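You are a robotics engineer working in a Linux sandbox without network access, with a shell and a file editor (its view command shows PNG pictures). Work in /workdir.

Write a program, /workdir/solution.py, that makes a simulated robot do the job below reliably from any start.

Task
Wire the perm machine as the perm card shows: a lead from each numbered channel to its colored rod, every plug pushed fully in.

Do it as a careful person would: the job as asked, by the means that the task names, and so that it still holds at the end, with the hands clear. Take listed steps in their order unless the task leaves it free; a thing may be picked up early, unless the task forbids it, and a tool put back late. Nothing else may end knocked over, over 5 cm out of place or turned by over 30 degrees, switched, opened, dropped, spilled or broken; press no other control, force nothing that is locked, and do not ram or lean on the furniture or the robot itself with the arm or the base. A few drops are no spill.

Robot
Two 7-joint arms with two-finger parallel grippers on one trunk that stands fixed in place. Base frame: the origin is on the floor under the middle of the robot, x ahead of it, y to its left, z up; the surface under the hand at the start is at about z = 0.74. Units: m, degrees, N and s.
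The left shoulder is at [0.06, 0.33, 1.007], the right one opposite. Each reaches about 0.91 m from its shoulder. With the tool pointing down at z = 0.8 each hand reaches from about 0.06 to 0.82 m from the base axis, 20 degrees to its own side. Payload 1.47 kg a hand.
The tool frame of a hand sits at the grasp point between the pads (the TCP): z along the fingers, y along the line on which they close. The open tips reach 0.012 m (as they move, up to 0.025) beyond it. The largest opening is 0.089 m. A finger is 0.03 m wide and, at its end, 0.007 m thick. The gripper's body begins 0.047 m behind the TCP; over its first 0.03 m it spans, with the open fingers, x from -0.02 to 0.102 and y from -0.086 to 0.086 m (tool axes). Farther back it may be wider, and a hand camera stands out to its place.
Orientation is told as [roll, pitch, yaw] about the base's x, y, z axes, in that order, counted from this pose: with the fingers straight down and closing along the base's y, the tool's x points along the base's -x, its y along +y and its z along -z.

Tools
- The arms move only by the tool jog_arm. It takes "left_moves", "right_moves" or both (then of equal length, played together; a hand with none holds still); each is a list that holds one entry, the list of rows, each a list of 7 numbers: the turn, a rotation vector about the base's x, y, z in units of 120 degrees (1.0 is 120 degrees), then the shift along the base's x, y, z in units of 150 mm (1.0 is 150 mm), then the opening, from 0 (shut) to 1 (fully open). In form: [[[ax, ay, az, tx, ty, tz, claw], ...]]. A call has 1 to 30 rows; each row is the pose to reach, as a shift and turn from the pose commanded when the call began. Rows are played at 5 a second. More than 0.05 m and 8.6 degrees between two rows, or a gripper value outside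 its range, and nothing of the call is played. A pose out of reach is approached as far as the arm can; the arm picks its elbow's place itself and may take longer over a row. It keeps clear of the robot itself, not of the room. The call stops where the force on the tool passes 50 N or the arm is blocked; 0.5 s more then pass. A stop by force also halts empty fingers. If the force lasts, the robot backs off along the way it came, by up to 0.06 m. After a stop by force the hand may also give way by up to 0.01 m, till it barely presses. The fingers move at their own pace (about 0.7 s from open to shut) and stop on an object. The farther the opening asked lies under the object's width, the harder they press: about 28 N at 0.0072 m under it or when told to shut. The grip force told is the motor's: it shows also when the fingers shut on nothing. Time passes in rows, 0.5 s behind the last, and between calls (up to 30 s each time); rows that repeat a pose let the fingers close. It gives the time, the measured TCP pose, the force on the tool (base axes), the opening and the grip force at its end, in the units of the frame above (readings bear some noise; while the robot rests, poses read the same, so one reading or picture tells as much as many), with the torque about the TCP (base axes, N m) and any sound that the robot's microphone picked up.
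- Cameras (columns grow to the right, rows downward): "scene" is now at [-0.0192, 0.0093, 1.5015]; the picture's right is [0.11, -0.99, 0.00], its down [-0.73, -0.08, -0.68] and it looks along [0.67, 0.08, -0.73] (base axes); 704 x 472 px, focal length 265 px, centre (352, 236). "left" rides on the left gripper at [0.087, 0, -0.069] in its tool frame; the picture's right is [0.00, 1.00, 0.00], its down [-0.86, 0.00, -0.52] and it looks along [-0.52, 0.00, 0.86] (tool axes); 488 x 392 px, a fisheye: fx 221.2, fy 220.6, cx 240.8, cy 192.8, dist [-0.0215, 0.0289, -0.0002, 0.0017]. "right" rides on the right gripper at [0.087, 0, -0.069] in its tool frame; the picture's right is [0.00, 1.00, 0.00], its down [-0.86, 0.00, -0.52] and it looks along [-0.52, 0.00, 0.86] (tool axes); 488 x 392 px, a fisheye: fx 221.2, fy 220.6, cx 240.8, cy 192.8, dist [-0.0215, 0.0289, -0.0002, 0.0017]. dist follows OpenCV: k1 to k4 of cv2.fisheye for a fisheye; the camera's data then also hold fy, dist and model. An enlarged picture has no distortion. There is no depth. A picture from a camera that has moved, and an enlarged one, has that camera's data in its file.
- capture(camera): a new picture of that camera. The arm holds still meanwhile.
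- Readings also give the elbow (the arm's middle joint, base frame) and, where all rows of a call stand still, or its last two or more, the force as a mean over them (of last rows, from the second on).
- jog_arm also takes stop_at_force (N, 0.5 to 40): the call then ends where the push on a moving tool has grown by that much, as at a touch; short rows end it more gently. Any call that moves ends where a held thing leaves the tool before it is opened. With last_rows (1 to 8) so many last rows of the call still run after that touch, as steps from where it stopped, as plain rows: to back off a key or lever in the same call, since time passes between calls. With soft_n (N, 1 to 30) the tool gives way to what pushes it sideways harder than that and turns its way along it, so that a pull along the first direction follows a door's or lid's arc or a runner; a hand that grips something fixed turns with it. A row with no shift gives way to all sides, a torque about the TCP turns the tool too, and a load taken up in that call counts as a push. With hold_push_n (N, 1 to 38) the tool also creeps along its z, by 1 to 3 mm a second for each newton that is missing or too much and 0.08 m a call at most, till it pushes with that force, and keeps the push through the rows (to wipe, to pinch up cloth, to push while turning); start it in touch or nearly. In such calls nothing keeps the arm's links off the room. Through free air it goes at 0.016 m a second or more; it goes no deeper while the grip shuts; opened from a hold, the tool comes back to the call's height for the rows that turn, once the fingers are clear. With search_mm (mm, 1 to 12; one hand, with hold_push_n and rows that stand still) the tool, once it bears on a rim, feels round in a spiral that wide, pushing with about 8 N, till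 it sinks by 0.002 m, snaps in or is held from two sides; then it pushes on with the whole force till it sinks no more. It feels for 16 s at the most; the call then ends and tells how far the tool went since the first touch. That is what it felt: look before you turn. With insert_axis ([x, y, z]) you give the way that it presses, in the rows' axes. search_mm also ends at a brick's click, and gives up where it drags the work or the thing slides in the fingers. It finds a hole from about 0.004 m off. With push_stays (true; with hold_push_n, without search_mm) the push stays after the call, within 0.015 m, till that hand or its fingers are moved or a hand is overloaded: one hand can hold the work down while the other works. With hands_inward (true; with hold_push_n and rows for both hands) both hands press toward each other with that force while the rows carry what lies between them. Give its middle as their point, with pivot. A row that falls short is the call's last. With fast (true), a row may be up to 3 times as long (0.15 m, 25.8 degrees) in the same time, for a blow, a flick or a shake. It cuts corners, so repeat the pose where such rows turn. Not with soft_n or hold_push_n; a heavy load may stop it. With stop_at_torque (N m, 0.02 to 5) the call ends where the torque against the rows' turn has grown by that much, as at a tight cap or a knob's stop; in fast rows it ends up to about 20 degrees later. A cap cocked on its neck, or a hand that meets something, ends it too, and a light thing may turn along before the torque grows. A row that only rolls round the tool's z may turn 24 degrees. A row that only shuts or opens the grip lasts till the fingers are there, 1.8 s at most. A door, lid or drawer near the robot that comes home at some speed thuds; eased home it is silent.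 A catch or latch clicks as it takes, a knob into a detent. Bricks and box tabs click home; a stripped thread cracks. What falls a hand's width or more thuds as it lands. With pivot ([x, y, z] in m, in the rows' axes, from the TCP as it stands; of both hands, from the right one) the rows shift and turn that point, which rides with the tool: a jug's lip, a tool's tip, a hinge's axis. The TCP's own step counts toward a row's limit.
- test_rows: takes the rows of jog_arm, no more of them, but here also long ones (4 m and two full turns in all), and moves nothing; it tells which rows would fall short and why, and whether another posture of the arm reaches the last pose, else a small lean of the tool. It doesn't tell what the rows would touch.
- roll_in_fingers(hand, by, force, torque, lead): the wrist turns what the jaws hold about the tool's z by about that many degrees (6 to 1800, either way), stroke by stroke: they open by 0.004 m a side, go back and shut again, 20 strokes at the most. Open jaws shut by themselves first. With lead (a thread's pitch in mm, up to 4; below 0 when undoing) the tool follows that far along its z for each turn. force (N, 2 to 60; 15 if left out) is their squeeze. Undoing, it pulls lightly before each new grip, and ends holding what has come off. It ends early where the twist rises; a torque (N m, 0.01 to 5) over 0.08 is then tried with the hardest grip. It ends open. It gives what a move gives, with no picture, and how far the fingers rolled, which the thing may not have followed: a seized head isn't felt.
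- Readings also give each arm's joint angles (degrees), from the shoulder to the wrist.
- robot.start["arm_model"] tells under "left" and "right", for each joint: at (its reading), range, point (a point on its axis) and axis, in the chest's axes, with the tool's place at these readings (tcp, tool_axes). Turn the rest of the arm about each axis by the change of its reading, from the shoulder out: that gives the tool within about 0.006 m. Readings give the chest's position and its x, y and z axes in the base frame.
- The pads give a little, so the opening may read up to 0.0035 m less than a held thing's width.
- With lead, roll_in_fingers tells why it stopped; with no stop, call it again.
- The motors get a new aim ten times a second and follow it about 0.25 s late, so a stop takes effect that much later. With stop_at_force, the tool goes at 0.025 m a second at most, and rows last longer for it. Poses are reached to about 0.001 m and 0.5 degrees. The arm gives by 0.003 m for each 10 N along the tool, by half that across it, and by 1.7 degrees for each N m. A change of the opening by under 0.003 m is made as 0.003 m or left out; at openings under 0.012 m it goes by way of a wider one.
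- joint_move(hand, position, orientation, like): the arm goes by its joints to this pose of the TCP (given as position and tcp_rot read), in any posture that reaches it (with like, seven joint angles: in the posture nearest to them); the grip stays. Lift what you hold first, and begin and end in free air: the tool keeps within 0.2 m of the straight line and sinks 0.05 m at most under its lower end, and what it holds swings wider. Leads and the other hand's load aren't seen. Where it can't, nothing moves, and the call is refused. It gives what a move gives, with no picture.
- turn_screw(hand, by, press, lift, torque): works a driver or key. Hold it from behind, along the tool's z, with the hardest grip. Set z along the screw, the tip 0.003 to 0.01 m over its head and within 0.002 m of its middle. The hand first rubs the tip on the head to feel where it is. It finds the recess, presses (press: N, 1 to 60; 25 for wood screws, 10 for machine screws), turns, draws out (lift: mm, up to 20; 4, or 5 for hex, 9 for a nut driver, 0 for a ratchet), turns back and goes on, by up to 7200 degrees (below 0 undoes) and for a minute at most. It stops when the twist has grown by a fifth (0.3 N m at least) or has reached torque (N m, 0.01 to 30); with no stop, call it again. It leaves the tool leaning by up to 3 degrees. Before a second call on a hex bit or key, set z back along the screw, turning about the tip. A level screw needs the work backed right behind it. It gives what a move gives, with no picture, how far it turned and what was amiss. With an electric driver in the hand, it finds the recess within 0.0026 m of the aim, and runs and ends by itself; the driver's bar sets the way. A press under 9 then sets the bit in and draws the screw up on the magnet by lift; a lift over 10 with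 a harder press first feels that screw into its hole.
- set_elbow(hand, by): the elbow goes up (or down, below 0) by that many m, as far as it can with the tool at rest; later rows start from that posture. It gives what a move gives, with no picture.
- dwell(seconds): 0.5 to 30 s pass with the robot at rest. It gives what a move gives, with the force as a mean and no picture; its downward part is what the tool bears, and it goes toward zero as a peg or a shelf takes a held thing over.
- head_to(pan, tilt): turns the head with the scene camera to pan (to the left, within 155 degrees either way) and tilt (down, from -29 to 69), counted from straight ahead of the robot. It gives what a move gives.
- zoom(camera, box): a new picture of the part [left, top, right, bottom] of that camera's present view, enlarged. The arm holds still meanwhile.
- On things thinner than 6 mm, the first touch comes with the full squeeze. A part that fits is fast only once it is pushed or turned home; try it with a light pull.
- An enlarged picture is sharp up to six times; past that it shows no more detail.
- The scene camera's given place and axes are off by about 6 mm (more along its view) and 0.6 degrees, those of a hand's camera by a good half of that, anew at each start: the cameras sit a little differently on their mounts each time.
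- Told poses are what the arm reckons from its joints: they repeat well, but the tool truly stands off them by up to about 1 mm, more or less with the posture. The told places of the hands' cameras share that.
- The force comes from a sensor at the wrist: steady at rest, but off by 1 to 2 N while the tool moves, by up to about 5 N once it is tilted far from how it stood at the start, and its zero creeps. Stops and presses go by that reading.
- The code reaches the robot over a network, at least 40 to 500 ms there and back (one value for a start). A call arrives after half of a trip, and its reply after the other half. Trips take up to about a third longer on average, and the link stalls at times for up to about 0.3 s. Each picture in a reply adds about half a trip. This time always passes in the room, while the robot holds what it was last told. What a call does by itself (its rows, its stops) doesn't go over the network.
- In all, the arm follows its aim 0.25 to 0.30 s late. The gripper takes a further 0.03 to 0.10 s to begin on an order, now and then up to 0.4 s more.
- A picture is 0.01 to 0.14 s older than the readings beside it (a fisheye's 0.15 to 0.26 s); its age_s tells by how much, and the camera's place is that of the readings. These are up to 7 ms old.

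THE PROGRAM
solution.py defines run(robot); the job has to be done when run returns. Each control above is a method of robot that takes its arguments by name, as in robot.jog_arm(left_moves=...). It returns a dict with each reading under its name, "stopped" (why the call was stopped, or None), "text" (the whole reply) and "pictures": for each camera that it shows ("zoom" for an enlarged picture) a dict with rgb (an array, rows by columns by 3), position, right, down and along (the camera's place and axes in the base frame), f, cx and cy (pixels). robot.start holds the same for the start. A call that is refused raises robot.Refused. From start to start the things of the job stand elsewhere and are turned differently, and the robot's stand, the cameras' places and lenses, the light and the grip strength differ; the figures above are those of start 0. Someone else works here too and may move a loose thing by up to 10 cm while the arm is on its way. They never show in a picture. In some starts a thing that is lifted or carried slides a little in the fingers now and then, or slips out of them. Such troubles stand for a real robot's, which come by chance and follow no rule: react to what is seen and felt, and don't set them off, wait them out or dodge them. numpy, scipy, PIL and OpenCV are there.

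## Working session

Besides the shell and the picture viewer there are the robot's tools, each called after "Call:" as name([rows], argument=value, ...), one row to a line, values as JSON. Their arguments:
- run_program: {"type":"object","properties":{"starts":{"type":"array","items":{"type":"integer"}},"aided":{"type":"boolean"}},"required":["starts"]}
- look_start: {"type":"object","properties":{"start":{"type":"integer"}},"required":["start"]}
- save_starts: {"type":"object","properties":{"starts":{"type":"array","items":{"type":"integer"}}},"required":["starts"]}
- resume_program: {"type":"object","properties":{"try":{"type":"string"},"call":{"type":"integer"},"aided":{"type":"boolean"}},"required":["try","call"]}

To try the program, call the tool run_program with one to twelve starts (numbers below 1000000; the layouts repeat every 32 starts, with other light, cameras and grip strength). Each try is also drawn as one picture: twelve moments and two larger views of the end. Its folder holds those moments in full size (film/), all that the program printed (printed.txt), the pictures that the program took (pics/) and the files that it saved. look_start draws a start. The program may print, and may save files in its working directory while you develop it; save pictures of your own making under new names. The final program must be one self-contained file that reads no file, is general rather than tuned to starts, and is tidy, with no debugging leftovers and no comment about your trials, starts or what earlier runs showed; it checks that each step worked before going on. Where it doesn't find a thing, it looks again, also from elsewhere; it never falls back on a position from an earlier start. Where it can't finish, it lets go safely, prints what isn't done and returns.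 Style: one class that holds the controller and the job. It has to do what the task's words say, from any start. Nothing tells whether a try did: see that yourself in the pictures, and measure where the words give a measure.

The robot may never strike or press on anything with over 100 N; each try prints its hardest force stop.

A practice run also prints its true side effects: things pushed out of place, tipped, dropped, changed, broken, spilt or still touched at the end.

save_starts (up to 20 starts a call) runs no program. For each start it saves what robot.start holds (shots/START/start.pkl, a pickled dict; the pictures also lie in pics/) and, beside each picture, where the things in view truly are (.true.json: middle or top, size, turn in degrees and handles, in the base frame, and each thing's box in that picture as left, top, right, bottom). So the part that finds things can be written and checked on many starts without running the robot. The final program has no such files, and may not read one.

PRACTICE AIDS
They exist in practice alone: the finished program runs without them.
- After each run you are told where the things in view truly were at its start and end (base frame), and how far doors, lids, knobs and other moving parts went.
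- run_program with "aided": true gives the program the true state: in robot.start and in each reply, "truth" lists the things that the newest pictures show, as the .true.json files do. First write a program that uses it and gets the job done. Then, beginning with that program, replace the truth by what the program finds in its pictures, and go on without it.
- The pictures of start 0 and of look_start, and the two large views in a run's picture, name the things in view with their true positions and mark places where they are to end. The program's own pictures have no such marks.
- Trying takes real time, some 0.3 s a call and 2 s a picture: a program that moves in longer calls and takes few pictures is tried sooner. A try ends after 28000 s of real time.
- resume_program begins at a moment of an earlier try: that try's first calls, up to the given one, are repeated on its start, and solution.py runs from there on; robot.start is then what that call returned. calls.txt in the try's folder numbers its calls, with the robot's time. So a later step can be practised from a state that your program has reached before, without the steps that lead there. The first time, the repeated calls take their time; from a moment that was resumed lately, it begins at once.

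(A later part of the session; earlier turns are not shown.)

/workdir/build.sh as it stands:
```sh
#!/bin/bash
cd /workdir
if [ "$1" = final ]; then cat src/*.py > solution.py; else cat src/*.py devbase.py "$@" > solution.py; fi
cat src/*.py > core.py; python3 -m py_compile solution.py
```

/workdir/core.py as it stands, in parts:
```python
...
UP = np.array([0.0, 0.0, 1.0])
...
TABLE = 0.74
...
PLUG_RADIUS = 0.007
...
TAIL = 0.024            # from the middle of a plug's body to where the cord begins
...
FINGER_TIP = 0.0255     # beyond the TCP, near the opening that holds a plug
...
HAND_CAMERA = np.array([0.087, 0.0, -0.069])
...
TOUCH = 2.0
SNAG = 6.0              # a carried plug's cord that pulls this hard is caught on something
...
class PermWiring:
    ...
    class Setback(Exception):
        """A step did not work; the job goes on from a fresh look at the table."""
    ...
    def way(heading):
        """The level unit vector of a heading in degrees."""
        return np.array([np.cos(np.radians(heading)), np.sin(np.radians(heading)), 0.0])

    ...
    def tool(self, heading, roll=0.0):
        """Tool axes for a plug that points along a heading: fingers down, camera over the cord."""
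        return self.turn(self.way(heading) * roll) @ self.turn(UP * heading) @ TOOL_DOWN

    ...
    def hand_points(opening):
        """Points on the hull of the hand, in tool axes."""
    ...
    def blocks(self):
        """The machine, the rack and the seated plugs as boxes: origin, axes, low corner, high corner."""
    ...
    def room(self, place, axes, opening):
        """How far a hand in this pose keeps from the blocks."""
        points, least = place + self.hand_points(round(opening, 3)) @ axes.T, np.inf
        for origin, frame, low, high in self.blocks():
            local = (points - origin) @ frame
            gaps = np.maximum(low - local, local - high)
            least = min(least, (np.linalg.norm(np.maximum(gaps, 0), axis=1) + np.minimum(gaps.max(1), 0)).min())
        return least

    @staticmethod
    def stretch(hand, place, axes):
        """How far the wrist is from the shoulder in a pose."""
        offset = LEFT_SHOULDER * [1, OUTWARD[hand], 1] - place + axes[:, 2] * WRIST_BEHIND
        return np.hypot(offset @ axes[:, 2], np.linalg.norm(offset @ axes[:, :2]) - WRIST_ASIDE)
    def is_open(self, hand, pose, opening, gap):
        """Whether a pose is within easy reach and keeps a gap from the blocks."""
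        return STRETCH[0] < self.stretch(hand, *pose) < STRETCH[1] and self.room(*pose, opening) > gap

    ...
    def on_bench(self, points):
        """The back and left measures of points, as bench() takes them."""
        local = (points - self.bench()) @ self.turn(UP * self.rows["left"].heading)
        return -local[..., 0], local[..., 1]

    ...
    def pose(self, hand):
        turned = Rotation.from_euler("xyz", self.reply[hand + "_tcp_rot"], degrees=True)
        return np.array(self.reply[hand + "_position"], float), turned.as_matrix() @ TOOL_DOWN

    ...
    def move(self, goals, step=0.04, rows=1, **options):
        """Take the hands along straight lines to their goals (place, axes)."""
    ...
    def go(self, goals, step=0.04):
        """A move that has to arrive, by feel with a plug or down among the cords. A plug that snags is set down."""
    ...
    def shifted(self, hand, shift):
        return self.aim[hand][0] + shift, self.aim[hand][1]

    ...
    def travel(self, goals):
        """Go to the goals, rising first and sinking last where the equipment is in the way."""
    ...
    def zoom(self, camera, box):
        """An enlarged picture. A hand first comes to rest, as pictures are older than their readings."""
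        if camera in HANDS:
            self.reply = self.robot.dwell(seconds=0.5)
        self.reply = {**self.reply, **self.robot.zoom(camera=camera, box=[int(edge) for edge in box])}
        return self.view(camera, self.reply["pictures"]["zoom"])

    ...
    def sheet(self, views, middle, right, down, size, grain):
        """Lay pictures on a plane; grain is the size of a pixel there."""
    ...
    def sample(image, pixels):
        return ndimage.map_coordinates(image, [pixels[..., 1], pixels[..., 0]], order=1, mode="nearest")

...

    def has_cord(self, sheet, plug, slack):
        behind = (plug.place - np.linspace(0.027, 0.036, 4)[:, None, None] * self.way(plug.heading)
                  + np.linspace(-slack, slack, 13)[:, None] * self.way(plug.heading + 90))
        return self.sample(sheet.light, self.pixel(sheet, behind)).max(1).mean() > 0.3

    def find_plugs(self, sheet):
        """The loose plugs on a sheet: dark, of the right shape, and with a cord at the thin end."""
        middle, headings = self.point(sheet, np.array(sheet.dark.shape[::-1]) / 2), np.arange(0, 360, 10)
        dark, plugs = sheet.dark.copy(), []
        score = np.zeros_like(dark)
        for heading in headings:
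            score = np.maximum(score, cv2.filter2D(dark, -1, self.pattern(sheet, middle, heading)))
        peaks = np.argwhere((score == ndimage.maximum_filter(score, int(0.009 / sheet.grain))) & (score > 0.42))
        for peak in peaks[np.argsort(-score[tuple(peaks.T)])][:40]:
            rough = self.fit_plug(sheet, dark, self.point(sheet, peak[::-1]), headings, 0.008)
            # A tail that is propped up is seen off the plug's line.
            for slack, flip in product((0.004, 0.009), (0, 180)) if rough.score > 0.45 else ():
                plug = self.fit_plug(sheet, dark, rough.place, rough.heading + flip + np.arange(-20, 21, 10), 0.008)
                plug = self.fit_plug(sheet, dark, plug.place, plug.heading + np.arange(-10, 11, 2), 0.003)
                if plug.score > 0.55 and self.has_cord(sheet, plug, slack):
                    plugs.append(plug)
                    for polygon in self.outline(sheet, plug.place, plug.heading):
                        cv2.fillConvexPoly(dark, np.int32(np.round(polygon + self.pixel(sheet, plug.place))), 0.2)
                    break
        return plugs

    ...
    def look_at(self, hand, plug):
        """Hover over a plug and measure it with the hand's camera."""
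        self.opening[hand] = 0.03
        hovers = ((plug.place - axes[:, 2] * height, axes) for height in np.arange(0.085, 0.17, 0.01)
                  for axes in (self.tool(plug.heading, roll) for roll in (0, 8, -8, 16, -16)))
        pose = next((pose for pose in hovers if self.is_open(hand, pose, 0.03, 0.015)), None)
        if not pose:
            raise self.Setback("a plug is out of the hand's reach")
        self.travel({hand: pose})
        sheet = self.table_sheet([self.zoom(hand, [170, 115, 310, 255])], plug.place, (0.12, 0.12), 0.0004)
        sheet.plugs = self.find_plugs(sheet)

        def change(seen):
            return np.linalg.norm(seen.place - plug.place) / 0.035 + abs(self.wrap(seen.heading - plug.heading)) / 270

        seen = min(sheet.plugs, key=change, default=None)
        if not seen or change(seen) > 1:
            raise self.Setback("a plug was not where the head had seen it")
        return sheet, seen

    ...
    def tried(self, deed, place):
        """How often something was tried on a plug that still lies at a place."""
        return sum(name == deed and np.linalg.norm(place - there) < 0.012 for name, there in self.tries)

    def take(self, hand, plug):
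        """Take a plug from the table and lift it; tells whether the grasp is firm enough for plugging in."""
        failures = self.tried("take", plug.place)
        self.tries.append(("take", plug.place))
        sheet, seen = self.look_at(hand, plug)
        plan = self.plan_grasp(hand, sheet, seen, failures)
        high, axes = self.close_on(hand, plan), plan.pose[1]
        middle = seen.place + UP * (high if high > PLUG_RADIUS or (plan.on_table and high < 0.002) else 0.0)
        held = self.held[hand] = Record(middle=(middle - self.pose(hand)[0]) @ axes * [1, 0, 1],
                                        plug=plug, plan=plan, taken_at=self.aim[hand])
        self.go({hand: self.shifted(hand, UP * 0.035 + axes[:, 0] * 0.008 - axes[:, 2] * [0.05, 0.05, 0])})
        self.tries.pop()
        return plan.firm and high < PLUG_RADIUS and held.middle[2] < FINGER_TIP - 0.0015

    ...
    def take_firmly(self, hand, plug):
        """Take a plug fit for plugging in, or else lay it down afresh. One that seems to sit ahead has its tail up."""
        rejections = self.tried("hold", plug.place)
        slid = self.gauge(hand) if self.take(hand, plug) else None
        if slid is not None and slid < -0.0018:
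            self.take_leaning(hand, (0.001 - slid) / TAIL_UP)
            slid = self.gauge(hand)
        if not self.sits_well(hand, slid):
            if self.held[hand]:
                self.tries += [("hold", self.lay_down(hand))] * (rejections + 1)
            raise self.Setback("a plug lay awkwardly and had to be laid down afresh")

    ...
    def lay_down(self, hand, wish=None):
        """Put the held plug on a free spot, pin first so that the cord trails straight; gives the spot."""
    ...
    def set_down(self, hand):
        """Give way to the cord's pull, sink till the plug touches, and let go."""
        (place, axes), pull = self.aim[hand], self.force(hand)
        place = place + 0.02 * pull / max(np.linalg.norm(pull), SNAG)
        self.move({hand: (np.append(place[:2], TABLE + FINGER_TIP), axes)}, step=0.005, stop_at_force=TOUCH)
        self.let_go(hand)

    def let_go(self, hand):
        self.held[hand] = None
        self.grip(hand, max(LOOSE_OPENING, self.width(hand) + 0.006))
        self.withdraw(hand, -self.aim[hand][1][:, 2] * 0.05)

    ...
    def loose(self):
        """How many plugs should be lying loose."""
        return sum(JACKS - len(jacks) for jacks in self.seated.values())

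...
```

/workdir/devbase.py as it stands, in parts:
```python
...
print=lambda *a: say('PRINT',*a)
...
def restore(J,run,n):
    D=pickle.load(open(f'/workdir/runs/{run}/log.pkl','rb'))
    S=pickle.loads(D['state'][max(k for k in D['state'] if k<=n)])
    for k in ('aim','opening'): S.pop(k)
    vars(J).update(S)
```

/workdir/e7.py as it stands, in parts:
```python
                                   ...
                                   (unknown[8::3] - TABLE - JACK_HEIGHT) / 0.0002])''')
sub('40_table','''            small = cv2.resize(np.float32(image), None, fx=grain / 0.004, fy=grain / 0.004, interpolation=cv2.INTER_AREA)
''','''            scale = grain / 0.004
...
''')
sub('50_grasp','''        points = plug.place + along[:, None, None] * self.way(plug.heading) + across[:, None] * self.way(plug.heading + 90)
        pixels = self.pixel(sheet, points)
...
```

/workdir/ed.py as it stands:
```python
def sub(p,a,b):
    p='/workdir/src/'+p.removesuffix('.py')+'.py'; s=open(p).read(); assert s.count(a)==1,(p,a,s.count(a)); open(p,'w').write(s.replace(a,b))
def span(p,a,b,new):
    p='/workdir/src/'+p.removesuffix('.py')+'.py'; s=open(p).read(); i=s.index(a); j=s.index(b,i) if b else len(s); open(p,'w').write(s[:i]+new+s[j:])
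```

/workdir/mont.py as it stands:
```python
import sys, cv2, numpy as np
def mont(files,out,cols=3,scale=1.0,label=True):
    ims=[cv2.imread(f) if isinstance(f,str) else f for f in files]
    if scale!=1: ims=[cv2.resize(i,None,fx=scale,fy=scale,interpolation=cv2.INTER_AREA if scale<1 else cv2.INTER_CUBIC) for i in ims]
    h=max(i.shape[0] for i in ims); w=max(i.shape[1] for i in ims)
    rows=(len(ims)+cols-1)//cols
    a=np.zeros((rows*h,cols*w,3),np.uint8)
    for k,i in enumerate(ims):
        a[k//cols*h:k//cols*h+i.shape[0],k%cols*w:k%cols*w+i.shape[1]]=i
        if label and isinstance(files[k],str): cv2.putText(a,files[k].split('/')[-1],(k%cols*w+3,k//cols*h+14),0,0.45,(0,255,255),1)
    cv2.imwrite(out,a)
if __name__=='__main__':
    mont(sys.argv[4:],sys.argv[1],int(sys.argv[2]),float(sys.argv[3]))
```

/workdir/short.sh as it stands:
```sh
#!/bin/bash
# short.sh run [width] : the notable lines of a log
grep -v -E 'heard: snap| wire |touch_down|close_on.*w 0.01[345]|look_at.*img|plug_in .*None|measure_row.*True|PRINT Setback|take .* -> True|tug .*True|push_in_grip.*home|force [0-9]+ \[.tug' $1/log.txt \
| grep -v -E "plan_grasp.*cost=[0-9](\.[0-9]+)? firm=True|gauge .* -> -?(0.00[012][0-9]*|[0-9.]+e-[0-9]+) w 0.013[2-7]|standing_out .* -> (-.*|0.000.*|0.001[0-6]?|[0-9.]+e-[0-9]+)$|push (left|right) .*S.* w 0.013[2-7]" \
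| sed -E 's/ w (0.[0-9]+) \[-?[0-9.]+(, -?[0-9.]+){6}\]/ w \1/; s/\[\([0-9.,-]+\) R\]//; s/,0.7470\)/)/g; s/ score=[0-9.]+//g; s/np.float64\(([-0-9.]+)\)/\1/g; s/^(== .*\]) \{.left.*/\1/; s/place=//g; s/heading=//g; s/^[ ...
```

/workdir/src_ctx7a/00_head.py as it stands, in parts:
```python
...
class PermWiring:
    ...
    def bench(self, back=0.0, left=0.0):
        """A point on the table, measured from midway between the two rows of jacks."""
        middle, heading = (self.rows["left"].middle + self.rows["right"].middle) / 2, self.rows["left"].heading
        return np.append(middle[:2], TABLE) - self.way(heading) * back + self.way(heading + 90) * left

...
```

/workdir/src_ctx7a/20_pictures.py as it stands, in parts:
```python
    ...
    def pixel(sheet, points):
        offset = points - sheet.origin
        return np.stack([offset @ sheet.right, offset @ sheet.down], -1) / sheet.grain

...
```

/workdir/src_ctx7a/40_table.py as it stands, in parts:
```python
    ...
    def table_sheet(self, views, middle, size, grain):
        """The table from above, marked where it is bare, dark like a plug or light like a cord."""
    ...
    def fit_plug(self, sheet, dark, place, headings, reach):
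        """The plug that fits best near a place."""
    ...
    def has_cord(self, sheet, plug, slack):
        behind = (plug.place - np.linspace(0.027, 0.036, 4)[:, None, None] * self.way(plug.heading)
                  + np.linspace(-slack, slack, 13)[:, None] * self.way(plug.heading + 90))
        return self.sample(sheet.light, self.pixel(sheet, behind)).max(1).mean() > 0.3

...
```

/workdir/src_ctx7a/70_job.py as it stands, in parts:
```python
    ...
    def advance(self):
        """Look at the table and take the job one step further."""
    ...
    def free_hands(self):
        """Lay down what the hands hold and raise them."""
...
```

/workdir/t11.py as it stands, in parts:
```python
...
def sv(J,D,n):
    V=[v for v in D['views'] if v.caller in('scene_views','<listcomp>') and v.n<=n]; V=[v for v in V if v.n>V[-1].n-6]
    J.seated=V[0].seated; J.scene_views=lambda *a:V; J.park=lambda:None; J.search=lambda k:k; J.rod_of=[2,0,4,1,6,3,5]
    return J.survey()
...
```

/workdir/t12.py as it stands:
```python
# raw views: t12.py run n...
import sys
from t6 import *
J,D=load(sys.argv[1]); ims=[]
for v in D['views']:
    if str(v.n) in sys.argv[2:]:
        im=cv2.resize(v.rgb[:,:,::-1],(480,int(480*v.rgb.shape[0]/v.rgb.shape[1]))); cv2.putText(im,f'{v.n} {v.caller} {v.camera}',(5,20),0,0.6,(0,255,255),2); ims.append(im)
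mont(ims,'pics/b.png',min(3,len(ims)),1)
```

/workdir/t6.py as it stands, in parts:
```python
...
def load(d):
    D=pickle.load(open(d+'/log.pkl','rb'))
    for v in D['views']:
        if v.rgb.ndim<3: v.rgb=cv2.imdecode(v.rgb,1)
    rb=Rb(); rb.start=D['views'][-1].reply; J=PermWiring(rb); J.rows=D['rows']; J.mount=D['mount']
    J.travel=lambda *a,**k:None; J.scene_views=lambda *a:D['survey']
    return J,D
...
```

```bash
cd /workdir && sed -n '/^== 91 /,/^== 181/p' runs/047_start49/log.txt | cut -c1-190 | grep -v "search" | head -34; echo ...; sed -n '/^== 1773 /,/^== 1816/p' runs/047_start49/log.txt | cut -c1-230 | grep -v touch_down; python t12.py runs/047_start49 94 108 122 931 1776 1797
```

```text
== 91 t142.8 survey 14 0.578 [80, 11, 11, 10, 6, 7, 7] {'left': set(), 'right': set()}
91-94 t157.1 look_at [left {place=(0.5714,0.5220,0.7470) score=0.8372 heading=81.44}] SETBACK a plug was not where the head had seen it
91-94 t157.1 take [left {place=(0.5714,0.5220,0.7470) score=0.8372 heading=81.44}] SETBACK a plug was not where the head had seen it
91-94 t157.1 wire [{plugs={{place=(0.5714,0.5220,0.7470) score=0.8372 heading=81.44} {place=(0.5122,-0.0970,0.7470) score=0.8305 heading=-94.12}} doubt=79.68}] SETBACK a plug was not where t
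PRINT Setback: a plug was not where the head had seen it
== 105 t168.8 survey 14 0.578 [80, 10, 11, 11, 6, 6, 7] {'left': set(), 'right': set()}
105-108 t182.2 look_at [left {place=(0.5714,0.5221,0.7470) score=0.8331 heading=81.43}] SETBACK a plug was not where the head had seen it
105-108 t182.2 take [left {place=(0.5714,0.5221,0.7470) score=0.8331 heading=81.43}] SETBACK a plug was not where the head had seen it
105-108 t182.2 wire [{plugs={{place=(0.5714,0.5221,0.7470) score=0.8331 heading=81.43} {place=(0.5123,-0.0971,0.7470) score=0.832 heading=-94.22}} doubt=79.68}] SETBACK a plug was not where 
PRINT Setback: a plug was not where the head had seen it
== 119 t193.8 survey 14 0.578 [80, 11, 11, 10, 6, 6, 7] {'left': set(), 'right': set()}
119-122 t208.3 look_at [left {place=(0.5714,0.5220,0.7470) score=0.8336 heading=81.5}] SETBACK a plug was not where the head had seen it
119-122 t208.3 slide_out [{place=(0.5714,0.5220,0.7470) score=0.8336 heading=81.5}] SETBACK a plug was not where the head had seen it
PRINT Setback: a plug was not where the head had seen it
== 133 t220.1 survey 14 0.578 [79, 11, 11, 10, 6, 7, 7] {'left': set(), 'right': set()}
133-136 t233.7 look_at [right {place=(0.5123,-0.0970,0.7470) score=0.8324 heading=-94.25}] -> [img {place=(0.5147,-0.0972,0.7470) score=0.8571 heading=-95.2}]
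136-136 t233.7 plan_grasp  -> {cost=4 firm=True opening=0.021}
137-138 t241.4 touch_down [right [(0.5119,-0.0864,0.7682) R]] -> -0.0006741
136-139 t242.7 close_on  -> -0.0006741 w 0.014 [-0.1  0.5  0.5]
133-140 t244.8 take [right {place=(0.5123,-0.0970,0.7470) score=0.8324 heading=-94.25}] -> True w 0.014
   force 141 ['travel', 'drag'] {'right': [1.1, 5.0, -0.7]}
141-144 t257.2 set_down [right] -> None
140-144 t257.2 go [{[(0.4020,-0.1323,0.8370) R]}] SETBACK the right hand did not get where it was sent ('(0.4299,-0.1028,0.8178)', [2.4, 0.1, -91.2], [6.0, 7.0, 25.7, 137.4, -7.5, 34.5, -51.
133-144 t257.2 drag [{place=(0.5123,-0.0970,0.7470) score=0.8324 heading=-94.25}] SETBACK the right hand did not get where it was sent
PRINT Setback: the right hand did not get where it was sent
== 181 t316.9 survey 13 0.578 [11, 10, 11, 6, 7, 7] {'left': set(), 'right': set()}
...
== 1773 t3195.1 survey 2 0.578 [33] {'left': {1, 2, 3, 4, 5, 6}, 'right': {0, 1, 3, 4, 5, 6}}
1773-1776 t3205.2 look_at [left {place=(0.5682,0.4858,0.7470) score=0.8145 heading=64.56}] -> [img {place=(0.5687,0.4843,0.7470) score=0.8563 heading=70.69}]
1776-1776 t3205.2 plan_grasp  -> {cost=84.8 firm=False opening=0.021}
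1776-1779 t3215.2 close_on  -> -0.000613 w 0.0147 [-1.4 -0.4  3.4]
1780-1783 t3222.4 set_down [left] -> None
1779-1783 t3222.4 go [{[(0.5499,0.4951,0.8034) R]}] SETBACK the left hand did not get where it was sent ('(0.5529,0.5022,0.8177)', [-16.8, 0.1, 70.6], [-11.5, 16.6, -9.7, 126.8, 31.0, 27.1, -156.4])
1773-1783 t3222.4 take [left {place=(0.5682,0.4858,0.7470) score=0.8145 heading=64.56}] SETBACK the left hand did not get where it was sent
1773-1783 t3222.4 relocate [{place=(0.5682,0.4858,0.7470) score=0.8145 heading=64.56}] SETBACK the left hand did not get where it was sent
PRINT Setback: the left hand did not get where it was sent
== 1794 t3232.6 survey 2 0.578 [32] {'left': {1, 2, 3, 4, 5, 6}, 'right': {0, 1, 3, 4, 5, 6}}
1794-1797 t3242.7 look_at [right {place=(0.3740,-0.1039,0.7470) score=0.7611 heading=-97.29}] -> [img {place=(0.3746,-0.1051,0.7470) score=0.783 heading=-94.2}]
1797-1797 t3242.7 plan_grasp  -> {cost=8 firm=True opening=0.021}
1797-1800 t3251.9 close_on  -> -0.0003 w 0.0143 [ 1.7 -0.3  0.8]
1794-1801 t3254.0 take [right {place=(0.3740,-0.1039,0.7470) score=0.7611 heading=-97.29}] -> True w 0.0143
1802-1805 t3262.3 set_down [right] -> None
1801-1805 t3262.3 go [{[(0.3596,-0.2958,0.8370) R]}] SETBACK the right hand did not get where it was sent ('(0.3801,-0.0959,0.8218)', [0.0, 0.1, -93.7], [-2.9, 0.8, 39.0, 143.2, -0.8, 36.1, -49.5])
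1794-1805 t3262.3 drag [{place=(0.3740,-0.1039,0.7470) score=0.7611 heading=-97.29}] SETBACK the right hand did not get where it was sent
PRINT Setback: the right hand did not get where it was sent
== 1816 t3272.2 survey 2 0.578 [26] {'left': {1, 2, 3, 4, 5, 6}, 'right': {0, 1, 3, 4, 5, 6}}
```

View /workdir/pics/b.png

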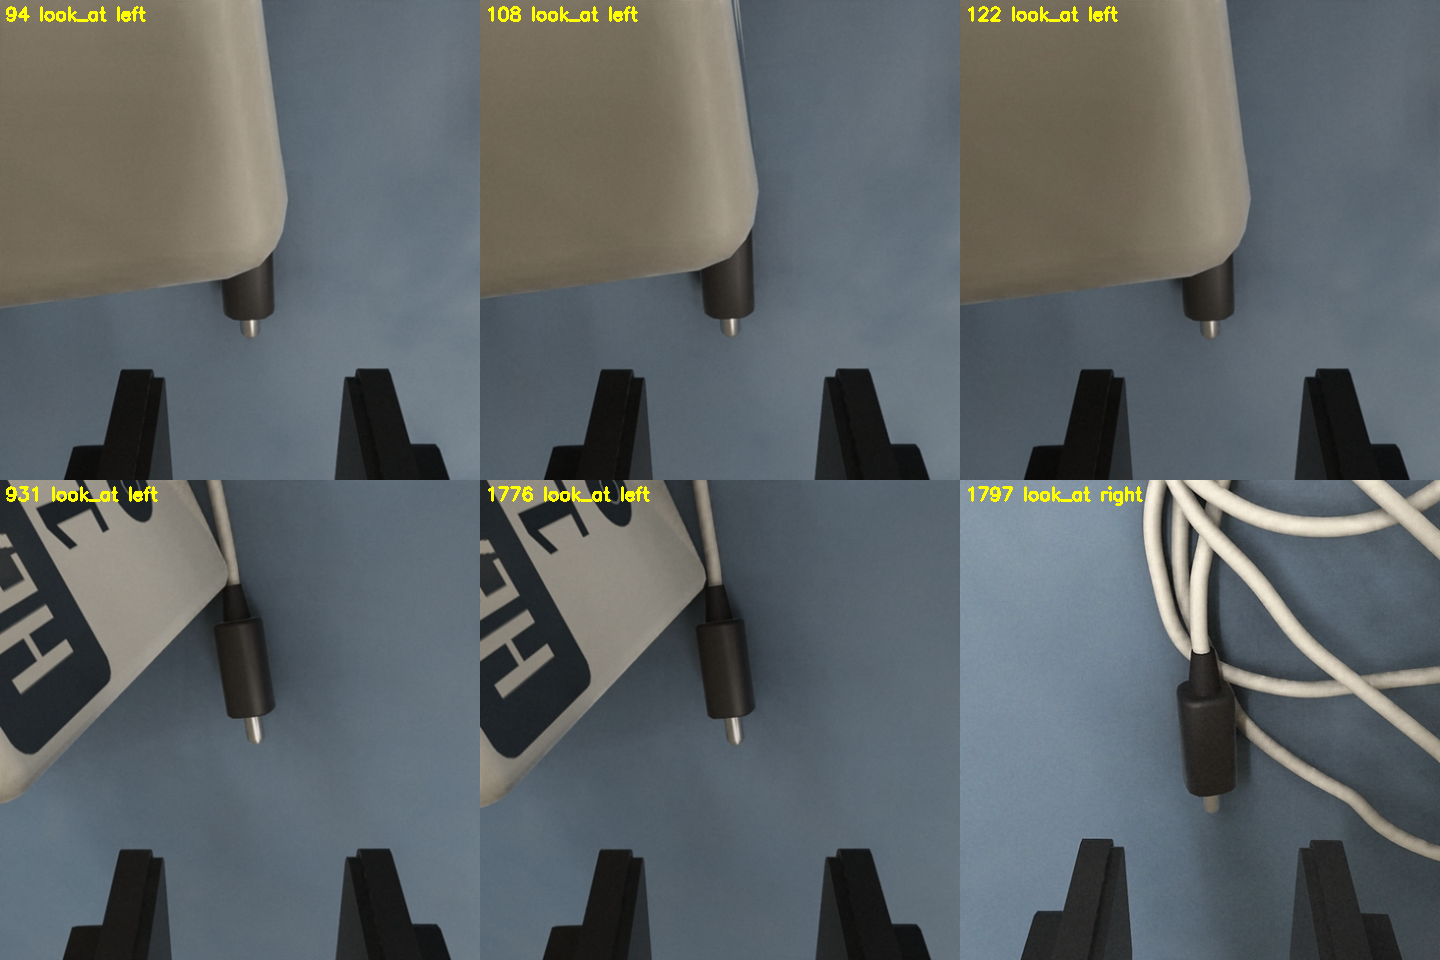

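```bash
cd /workdir && ./short.sh runs/047_start65 130 | grep -E "^==|relocate|drag|slide_out|finish|search|tug|plug_in|set_down|go |force" | sed -E 's/ -> None//; s/0\.([0-9]{3})[0-9]/.\1/g; s/ \.576 / /; s/SETBACK/SB/; s/the left hand did not get where it was sent/NOGO/' | head -42; grep -n "def room" -A9 src/00_head.py | head -3; grep -n "room(" src/*.py | cut -c1-120
```

```text
== 51 t64.3 survey 14 0.578 [6, 5, 10, 9, 6, 7, 7]
== 130 t201.7 survey 12 0.578 [6, 11, 10, 6, 7, 8]
== 219 t350.8 survey 10 0.578 [12, 13, 6, 8, 23]
== 298 t479.6 survey 8 0.578 [14, 6, 14, 26]
   force 305 ['take', 'relocate'] {'left': [5.0, 1.4, -2.2]}
309 set_down [left]
309 go [{}] SB NOGO ('(.497,.300,.832)', [-0.6, -0.3, 41.3], [-1.9, 5.8, 5.7, 13
309 relocate [{(.524,.323) 41.41}] SB NOGO
== 320 t519.8 survey 8 0.578 [13, 6, 15, 25]
331 set_down [left]
331 go [{}] SB NOGO ('(.494,.295,.817)', [-0.5, -0.3, 63.1], [-0.3, 7.3, 4.8, 13
331 relocate [{(.528,.319) 46.84}] SB NOGO
== 342 t561.2 survey 8 0.578 [13, 6, 15, 26]
   force 349 ['take', 'relocate'] {'left': [4.6, 2.0, -1.7]}
   force 350 ['travel', 'lay_down'] {'left': [3.7, 1.6, -1.5]}
353 set_down [left]
353 go [{}] SB NOGO ('(.492,.285,.816)', [-0.2, -0.1, 61.8], [0.0, 7.6, 5.8, 135
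353 relocate [{(.506,.314) 50.51}] SB NOGO
== 364 t600.9 survey 8 0.578 [11, 6, 64, 25]
377 set_down [left]
377 go [{}] SB NOGO ('(.506,.301,.820)', [-0.2, -0.3, 49.8], [-1.1, 9.0, 4.8, 13
== 388 t643.8 survey 8 0.578 [13, 6, 33, 25]
408 set_down [left]
408 go [{}] SB NOGO ('(.492,.303,.817)', [-0.1, 0.2, 69.7], [0.0, 7.3, 3.4, 135.
445 search  -> [{(.313,-.201) -92.04} {(.405,-.230) -90.6} {(.307,-.108) -97.72} {(.391,.506) 79.9} {(.464,-0.22
== 445 t751.4 survey 8 0.578 [300, 6, 65, 25]
   force 454 ['travel', 'lay_down'] {'left': [4.2, 2.2, -1.7]}
457 set_down [left]
457 go [{}] SB NOGO ('(.492,.289,.815)', [-0.3, 0.1, 65.2], [-39.7, 10.8, 44.6, 
457 relocate [{(.499,.308) -128.6}] SB NOGO
== 468 t796.8 survey 8 0.578 [13, 6, 16, 24]
   force 476 ['travel', 'lay_down'] {'left': [3.7, 2.0, -1.3]}
479 set_down [left]
479 go [{}] SB NOGO ('(.505,.306,.830)', [-0.3, -0.5, 56.2], [-2.1, 7.4, 5.3, 13
479 relocate [{(.513,.316) 49.55}] SB NOGO
== 490 t841.4 survey 8 0.578 [300, 6, 29, 26]
== 514 t895.9 survey 8 0.578 [14, 6, 12, 26]
546 tug [[left right]] -> False
== 567 t1003.3 survey 8 0.578 [39, 14, 6, 23]
== 647 t1128.7 survey 6 0.578 [12, 6, 24]
== 724 t1254.2 survey 4 0.578 [6, 26]
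== 803 t1375.1 survey 2 0.578 [9]
149:    def room(self, place, axes, opening):
150-        """How far a hand in this pose keeps from the blocks."""
151-        points, least = place + self.hand_points(round(opening, 3)) @ axes.T, np.inf
src/00_head.py:149:    def room(self, place, axes, opening):
src/00_head.py:166:        return STRETCH[0] < self.stretch(hand, *pose) < STRETCH[1] and self.room(*pose, opening) > ga
src/10_motion.py:93:        rooms = [self.room(*pose, opening) for pose in self.between(start, end, np.linspace(0, 1, 16
```

```bash
cd /workdir && python t12.py runs/047_start65 301 323 367; cat t11.py; python t11.py runs/047_start65 298 364
```

```text
# survey sheets at given call numbers: t11.py run n...
import sys
from t6 import *
def sv(J,D,n):
    V=[v for v in D['views'] if v.caller in('scene_views','<listcomp>') and v.n<=n]; V=[v for v in V if v.n>V[-1].n-6]
    J.seated=V[0].seated; J.scene_views=lambda *a:V; J.park=lambda:None; J.search=lambda k:k; J.rod_of=[2,0,4,1,6,3,5]
    return J.survey()
if __name__=='__main__':
    J,D=load(sys.argv[1]); J.cord_length=0.577; ims=[]
    for n in map(int,sys.argv[2:]):
        L=sv(J,D,n); print(n,len(J.table.plugs),[round(l.doubt) for l in L],[round(p.score,2) for p in J.table.plugs])
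        ims.append(draw(J,L)[90:470,170:1130])
    mont(ims,'pics/a.png',2 if len(ims)>2 else 1,0.8 if len(ims)>2 else 1.3)
298 8 [13, 5, 16, 28] [np.float32(0.88), np.float32(0.87), np.float32(0.85), np.float32(0.85), np.float32(0.84), np.float32(0.88), np.float32(0.83), np.float32(0.7)]
364 8 [78, 6, 52, 28] [np.float32(0.88), np.float32(0.87), np.float32(0.85), np.float32(0.85), np.float32(0.84), np.float32(0.88), np.float32(0.82), np.float32(0.78)]
```

```bash
cd /workdir && sleep 45; python - <<'E'
import cv2,numpy as np
a=cv2.imread('pics/a.png'); b=cv2.imread('pics/b.png'); print(a.shape,b.shape)
w=1200; f=lambda i:cv2.resize(i,(w,int(i.shape[0]*w/i.shape[1])),interpolation=cv2.INTER_AREA)
cv2.imwrite('pics/c.png',np.vstack([f(b),f(a)]))
E
```

```text
(988, 1248, 3) (480, 1440, 3)
```

View /workdir/pics/c.png

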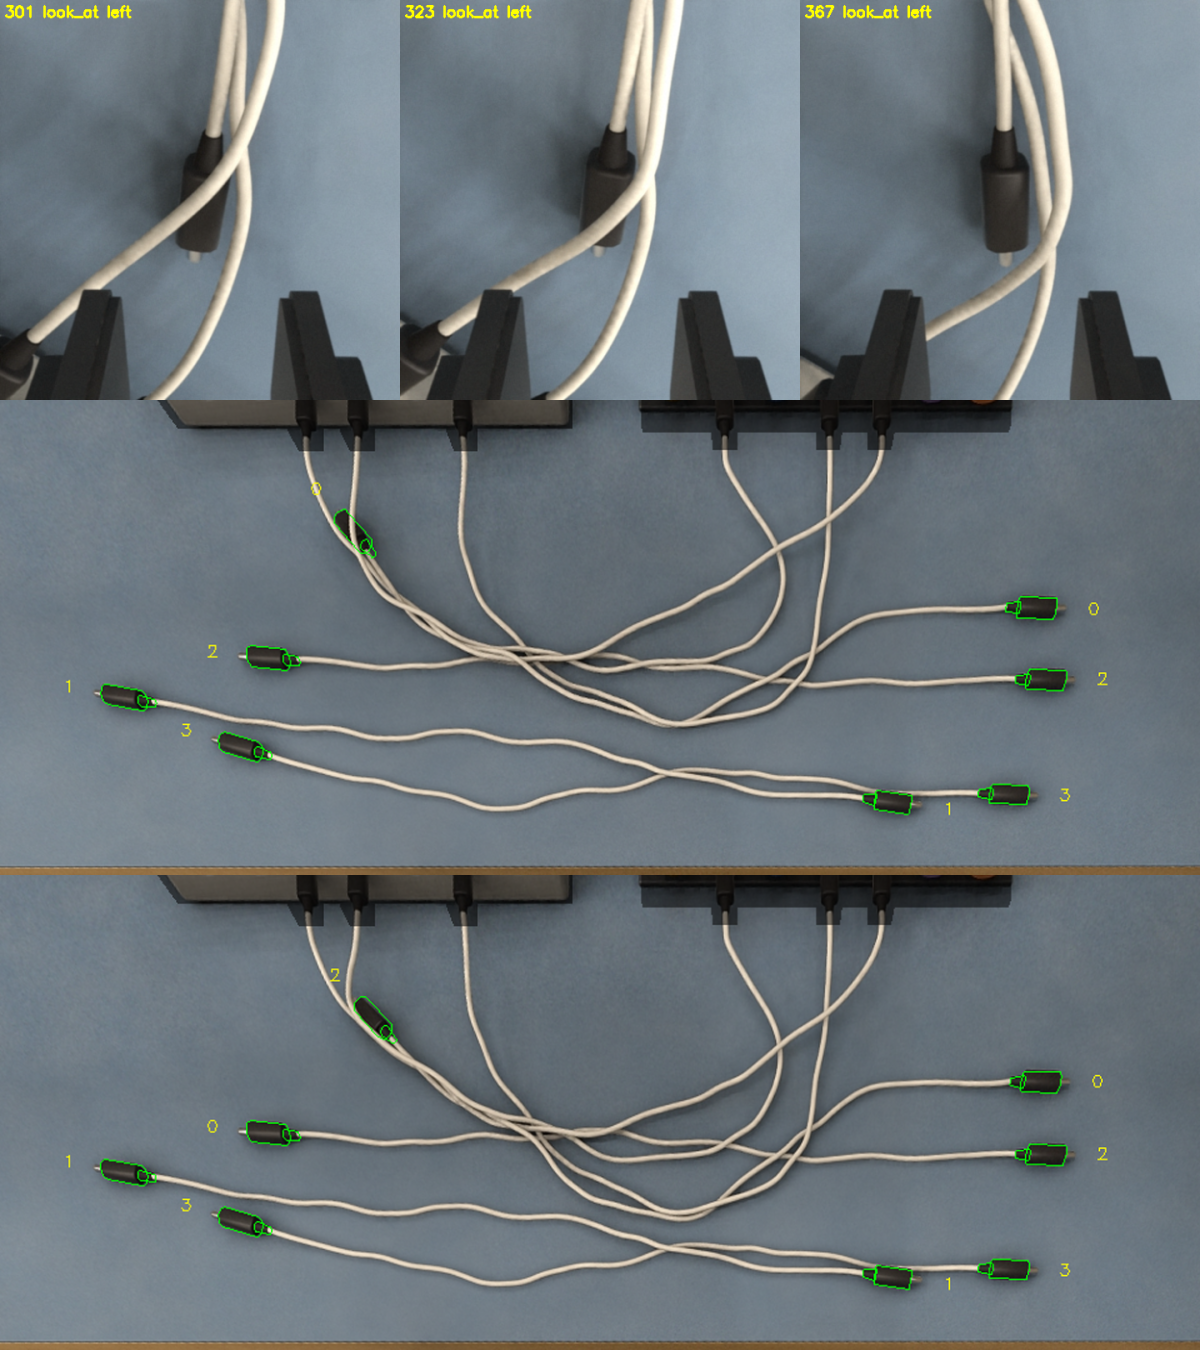

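```bash
cd /workdir && cat > t24.py <<'E'
from t11 import *
J,D=load('runs/047_start49'); J.cord_length=0.577; ims=[]
def crop(S,p,r=70):
    j,i=np.int32(J.pixel(S,p)); c=lambda a:a[max(i-r,0):i+r,max(j-r,0):j+r]
    rgb=c(S.rgb[:,:,::-1]).astype(np.uint8).copy(); rgb[~c(S.seen)]//=2
    d=np.dstack([c(S.dark)*255,np.clip(c(S.light),0,1)*255,c(S.dark)*255]).astype(np.uint8)
    return [cv2.resize(x,(300,300),interpolation=cv2.INTER_NEAREST) for x in (rgb,d)]
p=np.array([0.568,0.485,0.747])
def info(S):
    q=J.fit_plug(S,S.dark,p,np.arange(40,100,4),0.012); print(q.place,round(q.heading),round(float(q.score),2),J.has_cord(S,q,0.004),J.has_cord(S,q,0.009))
for n in (151,928):
    sv(J,D,n); ims+=crop(J.table,p); info(J.table)
V=[v for v in D['views'] if v.caller=='search' and v.n<181 and v.camera=='left']
v=V[1]; S=J.table_sheet([v],J.bench(0.1,0.42),(0.4,0.4),0.001); ims+=crop(S,p); info(S); ims.append(cv2.resize(v.rgb[:,:,::-1],(300,300)))
mont(ims,'pics/a.png',4,1)
E
python t24.py
```

```text
[0.5719 0.4866 0.747 ] 62 0.77 False False
[0.5694 0.486  0.747 ] 64 0.81 True True
[0.5711 0.4828 0.747 ] 70 0.73 False False
```

View /workdir/pics/a.png

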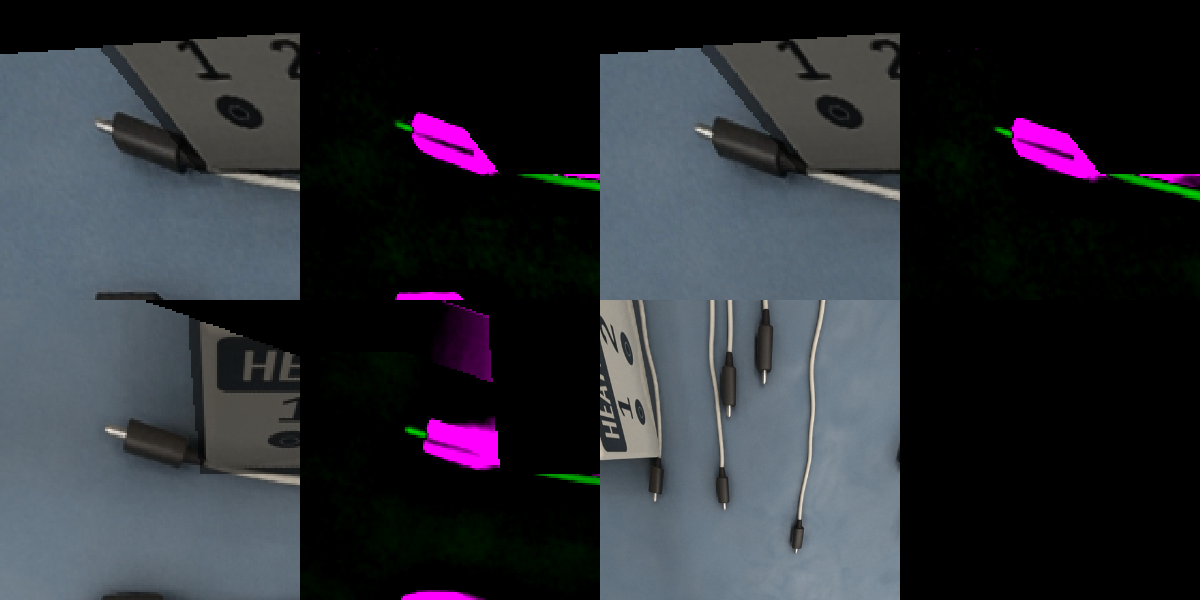

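```bash
cd /workdir && nproc && python - <<'E'
from ed import *
sub('00_head','''    def room(self, place, axes, opening):
        """How far a hand in this pose keeps from the blocks."""
        points, least = place + self.hand_points(round(opening, 3)) @ axes.T, np.inf
''','''    def clearance(self, points):
        """How far points keep from the blocks."""
        least = np.inf
''')
sub('00_head','''        return least

''','''        return least

    def room(self, place, axes, opening):
        return self.clearance(place + self.hand_points(round(opening, 3)) @ axes.T)

''')
span('50_grasp','        """Hover over a plug and measure','        sheet = self.table_sheet([self.zoom(hand, [170','''        """Hover over a plug, where the equipment does not hide it from the hand's camera, and measure it."""
        self.opening[hand] = 0.03
        hovers = [(plug.place - axes[:, 2] * height, axes) for height in np.arange(0.085, 0.17, 0.01)
                  for axes in (self.tool(plug.heading, roll) for roll in (0, 8, -8, 16, -16))]
        hovers = [pose for pose in hovers if self.is_open(hand, pose, 0.03, 0.015)]
        if not hovers:
            raise self.Setback("a plug is out of the hand's reach")

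        def sight(pose):
            line = np.linspace(pose[0] + pose[1] @ HAND_CAMERA, plug.place - self.way(plug.heading) * TAIL, 20)
            return min(self.clearance(line[:-4]), 0.005)

        self.travel({hand: max(hovers, key=sight)})
''')
sub('50_grasp','''        self.go({hand: self.shifted(hand, UP * 0.035 + axes[:, 0] * 0.008''','''        if self.on_bench(seen.place)[0] < 0.02:     # its cord may be wedged under the machine's corner
            away = UP * 0.002 - self.way(self.rows[hand].heading) * 0.025
            self.move({hand: self.shifted(hand, away)}, stop_at_force=2 * SNAG)
        self.go({hand: self.shifted(hand, UP * 0.035 + axes[:, 0] * 0.008''')
sub('50_grasp','''        rejections = self.tried("hold", plug.place)
''','')
sub('50_grasp','''                self.tries += [("hold", self.lay_down(hand))] * (rejections + 1)
''','''                self.held_in_vain(plug, self.lay_down(hand))
''')
sub('50_grasp','''    def take(self, hand, plug):''','''    def held_in_vain(self, plug, place):
        """Count one more hold of a plug that came to nothing, at the place where it lies now."""
        self.tries += [("hold", place)] * (self.tried("hold", plug.place) + 1 - self.tried("hold", place))

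    def take(self, hand, plug):''')
sub('50_grasp','''        self.move({hand: (np.append(place[:2], TABLE + FINGER_TIP), axes)}, step=0.005, stop_at_force=TOUCH)
        self.let_go(hand)
''','''        self.move({hand: (np.append(place[:2], TABLE + FINGER_TIP), axes)}, step=0.005, stop_at_force=TOUCH)
        if self.held[hand]:
            middle = self.pose(hand)[0] + axes @ self.held[hand].middle
            self.held_in_vain(self.held[hand].plug, np.append(middle[:2], TABLE + PLUG_RADIUS))
        self.let_go(hand)
''')
span('40_table','    def has_cord(','    def find_plugs','''    def has_cord(self, sheet, plug, lenient):
        """Whether a cord leaves a plug. Leniently, it may be propped up off the plug's line or run out of sight."""
        aside = np.linspace(-1, 1, 13)[:, None] * (0.009 if lenient else 0.004) * self.way(plug.heading + 90)
        behind = self.pixel(sheet, plug.place + aside
                            - np.linspace(0.027, 0.036, 4)[:, None, None] * self.way(plug.heading))
        hidden = lenient and plug.score > 0.7 and self.sample(np.float32(sheet.seen), behind).mean() < 0.8
        return hidden or self.sample(sheet.light, behind).max(1).mean() > 0.3

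''')
sub('40_table','''            # A tail that is propped up is seen off the plug's line.
            for slack, flip in product((0.004, 0.009), (0, 180))''','''            for lenient, flip in product((False, True), (0, 180))''')
sub('40_table','self.has_cord(sheet, plug, slack)','self.has_cord(sheet, plug, lenient)')
E
./build.sh; awk 'length>120' core.py
cat > t25.py <<'E'
# plugs that are only accepted because their cord is hidden: t25.py runs...
import sys
from t6 import *
from multiprocessing import Pool
def one(d):
    cv2.setNumThreads(1)
    J,D=load(d); out=[]; hc=J.has_cord
    def spy(S,p,len_):
        r=hc(S,p,len_)
        if r and len_ and not hc(S,Record(place=p.place,heading=p.heading,score=0.6),True): p.hidden=True
        return r
    J.has_cord=spy
    ns=sorted(D['state']); ns=ns[::max(1,len(ns)//5)]
    for n in ns:
        st=pickle.loads(D['state'][n]); J.table_edge=st['table_edge']; J.seated=st['seated']
        V=[v for v in D['views'] if v.camera=='scene' and v.n<=n][-6:]
        S=J.table_sheet(V,J.bench(0.17),(1.3,0.56),0.001); P=J.find_plugs(S)
        out+=[(d[5:],n,'survey',len(P),J.loose(),p.place[:2].round(3).tolist(),round(p.heading),round(float(p.score),2)) for p in P if hasattr(p,'hidden')]
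    for v in [v for v in D['views'] if v.caller=='search'][:16]:
        J.seated=v.seated; c=np.array(v.reply[v.camera+'_position']); c[2]=TABLE
        P=[p for p in J.find_plugs(J.table_sheet([v],c,(0.4,0.4),0.001)) if J.on_bench(p.place)[0]>-0.06]
        out+=[(d[5:],v.n,'search',p.place[:2].round(3).tolist(),round(p.heading),round(float(p.score),2)) for p in P if hasattr(p,'hidden')]
    return out
if __name__=='__main__':
    for o in Pool(4).imap(one,sys.argv[1:]):
        for l in o: print(*l,flush=True)
E
time timeout 560 python t25.py runs/047_start{49,65,43,46} runs/042_start{33,45} runs/040_start{15,11}
```

```text
2
047_start49 511 survey 12 12 [0.571, 0.487] 64 0.79
047_start49 161 search [0.449, 0.375] 89 0.78
047_start49 161 search [0.571, 0.483] 70 0.74
047_start49 208 search [0.571, 0.483] 71 0.74
047_start43 111 search [0.621, -0.375] -82 0.82
040_start11 101 search [0.492, 0.239] 98 0.78
040_start11 104 search [0.293, 0.331] -168 0.73
040_start11 111 search [0.62, -0.374] -82 0.81
040_start11 155 search [0.291, 0.33] -168 0.72
real	2m38.866s
user	4m33.343s
sys	0m5.737s
```

```bash
cd /workdir && ./short.sh runs/047_start43 110 | grep -E "^==|relocate|drag|slide_out" | head -12; grep -m1 " search " runs/047_start43/log.txt | grep -o "place=([0-9.,-]*)" | sed 's/place=//; s/,0.7470//' | tr '\n' ' '; python t12.py runs/047_start43 111; cat > dev17.py <<'E'
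def body(J):
    restore(J,'047_start49',181); J.idle=0
    for _ in range(2):
        try: J.advance()
        except J.Setback as e: print('Setback',e); J.free_hands()
E
./build.sh dev17.py
```

```text
== 51 t56.5 survey 14 0.578 [6, 7, 177, 9, 9, 15, 17]
   force 60 ['slide_out', 'advance'] {'left': [1.0, -0.5, 3.9]}
62 slide_out [{(0.5833,0.3147) 74.71}] -> None
== 71 t106.8 survey 14 0.578 [6, 176, 8, 10, 9, 14, 17]
83 relocate [{(0.5001,0.1769) 127.2}] -> None
== 118 t203.6 survey 13 0.578 [12, 10, 6, 9, 14, 17]
132 drag [{(0.4931,0.2351) 101.2}] -> None
== 167 t308.1 survey 13 0.578 [11, 8, 8, 9, 16, 17]
181 drag [{(0.4436,0.3255) 87.87}] -> None
== 190 t367.0 survey 14 0.578 [12, 10, 7, 8, 8, 14, 17]
200 slide_out [{(0.5905,-0.1179) -60.6}] -> None
== 209 t408.9 survey 14 0.578 [13, 11, 8, 9, 13, 9, 17]
(0.3963,-0.3407) (0.3763,-0.2572) (0.3153,0.3621) (0.4166,0.2776) (0.4393,-0.4359) (0.3429,0.1643) (0.4773,0.1748) (0.4862,-0.2876) (0.5549,-0.4357) (0.5224,0.3803) (0.4931,0.2351) (0.5853,-0.2389) (0.5370,0.3164) 
```

View /workdir/pics/b.png

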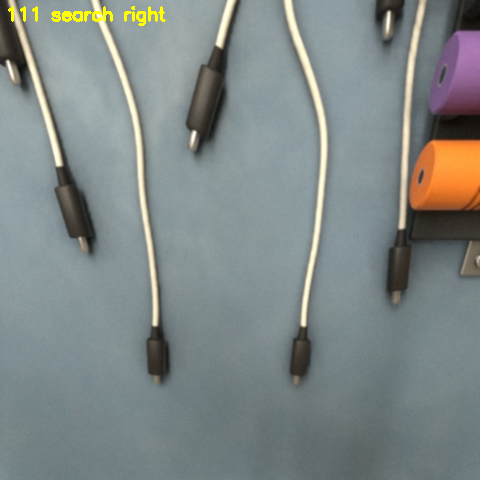

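Call:
resume_program(try="047_start49", call=151, aided=false)

```text
start 49: the program ran to its end; ended at 439 s after 99 calls; force stops 0; side effects: none; picture: runs/048_start49/film.png
truly, at the start (base frame, m): perm lead middle [0.257, 0.223, 0.742]; perm lead plug middle [0.249, 0.534, 0.747], turned 23.0 degrees; perm lead plug middle [0.265, -0.087, 0.747], turned 21.0 degrees; perm lead middle [0.306, 0.14, 0.742]; perm lead plug middle [0.287, 0.45, 0.747], turned 164.0 degrees; perm lead plug middle [0.326, -0.17, 0.747], turned 22.0 degrees; perm lead middle [0.465, 0.028, 0.742]; perm lead plug middle [0.509, 0.334, 0.747], turned 153.0 degrees; perm lead plug middle [0.416, -0.278, 0.747], turned 8.0 degrees; perm lead middle [0.396, 0.242, 0.742]; perm lead plug middle [0.398, 0.552, 0.747], turned 160.0 degrees; perm lead plug middle [0.394, -0.069, 0.747], turned 94.0 degrees; perm lead middle [0.543, 0.213, 0.742]; perm lead plug middle [0.572, 0.523, 0.747], turned 88.0 degrees; perm lead plug middle [0.513, -0.096, 0.747], turned 155.0 degrees; perm lead middle [0.477, 0.185, 0.744]
truly, at the end (base frame, m): perm lead middle [0.257, 0.223, 0.742]; perm lead plug middle [0.249, 0.534, 0.747], turned 23.0 degrees; perm lead plug middle [0.265, -0.087, 0.747], turned 21.0 degrees; perm lead middle [0.306, 0.14, 0.742]; perm lead plug middle [0.287, 0.45, 0.747], turned 170.0 degrees; perm lead plug middle [0.326, -0.17, 0.747], turned 17.0 degrees; perm lead middle [0.402, 0.069, 0.744]; perm lead plug middle [0.4, 0.366, 0.747], turned -77.0 degrees; perm lead plug middle [0.424, -0.235, 0.747], turned 4.0 degrees; perm lead middle [0.393, 0.242, 0.742]; perm lead plug middle [0.398, 0.552, 0.747], turned 166.0 degrees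; perm lead plug middle [0.394, -0.069, 0.747], turned 166.0 degrees; perm lead middle [0.373, 0.163, 0.744]; perm lead plug middle [0.421, 0.459, 0.747], turned 146.0 degrees; perm lead plug middle [0.423, -0.136, 0.747], turned 179.0 degrees; perm lead middle [0.422, 0.093, 0.755]
```

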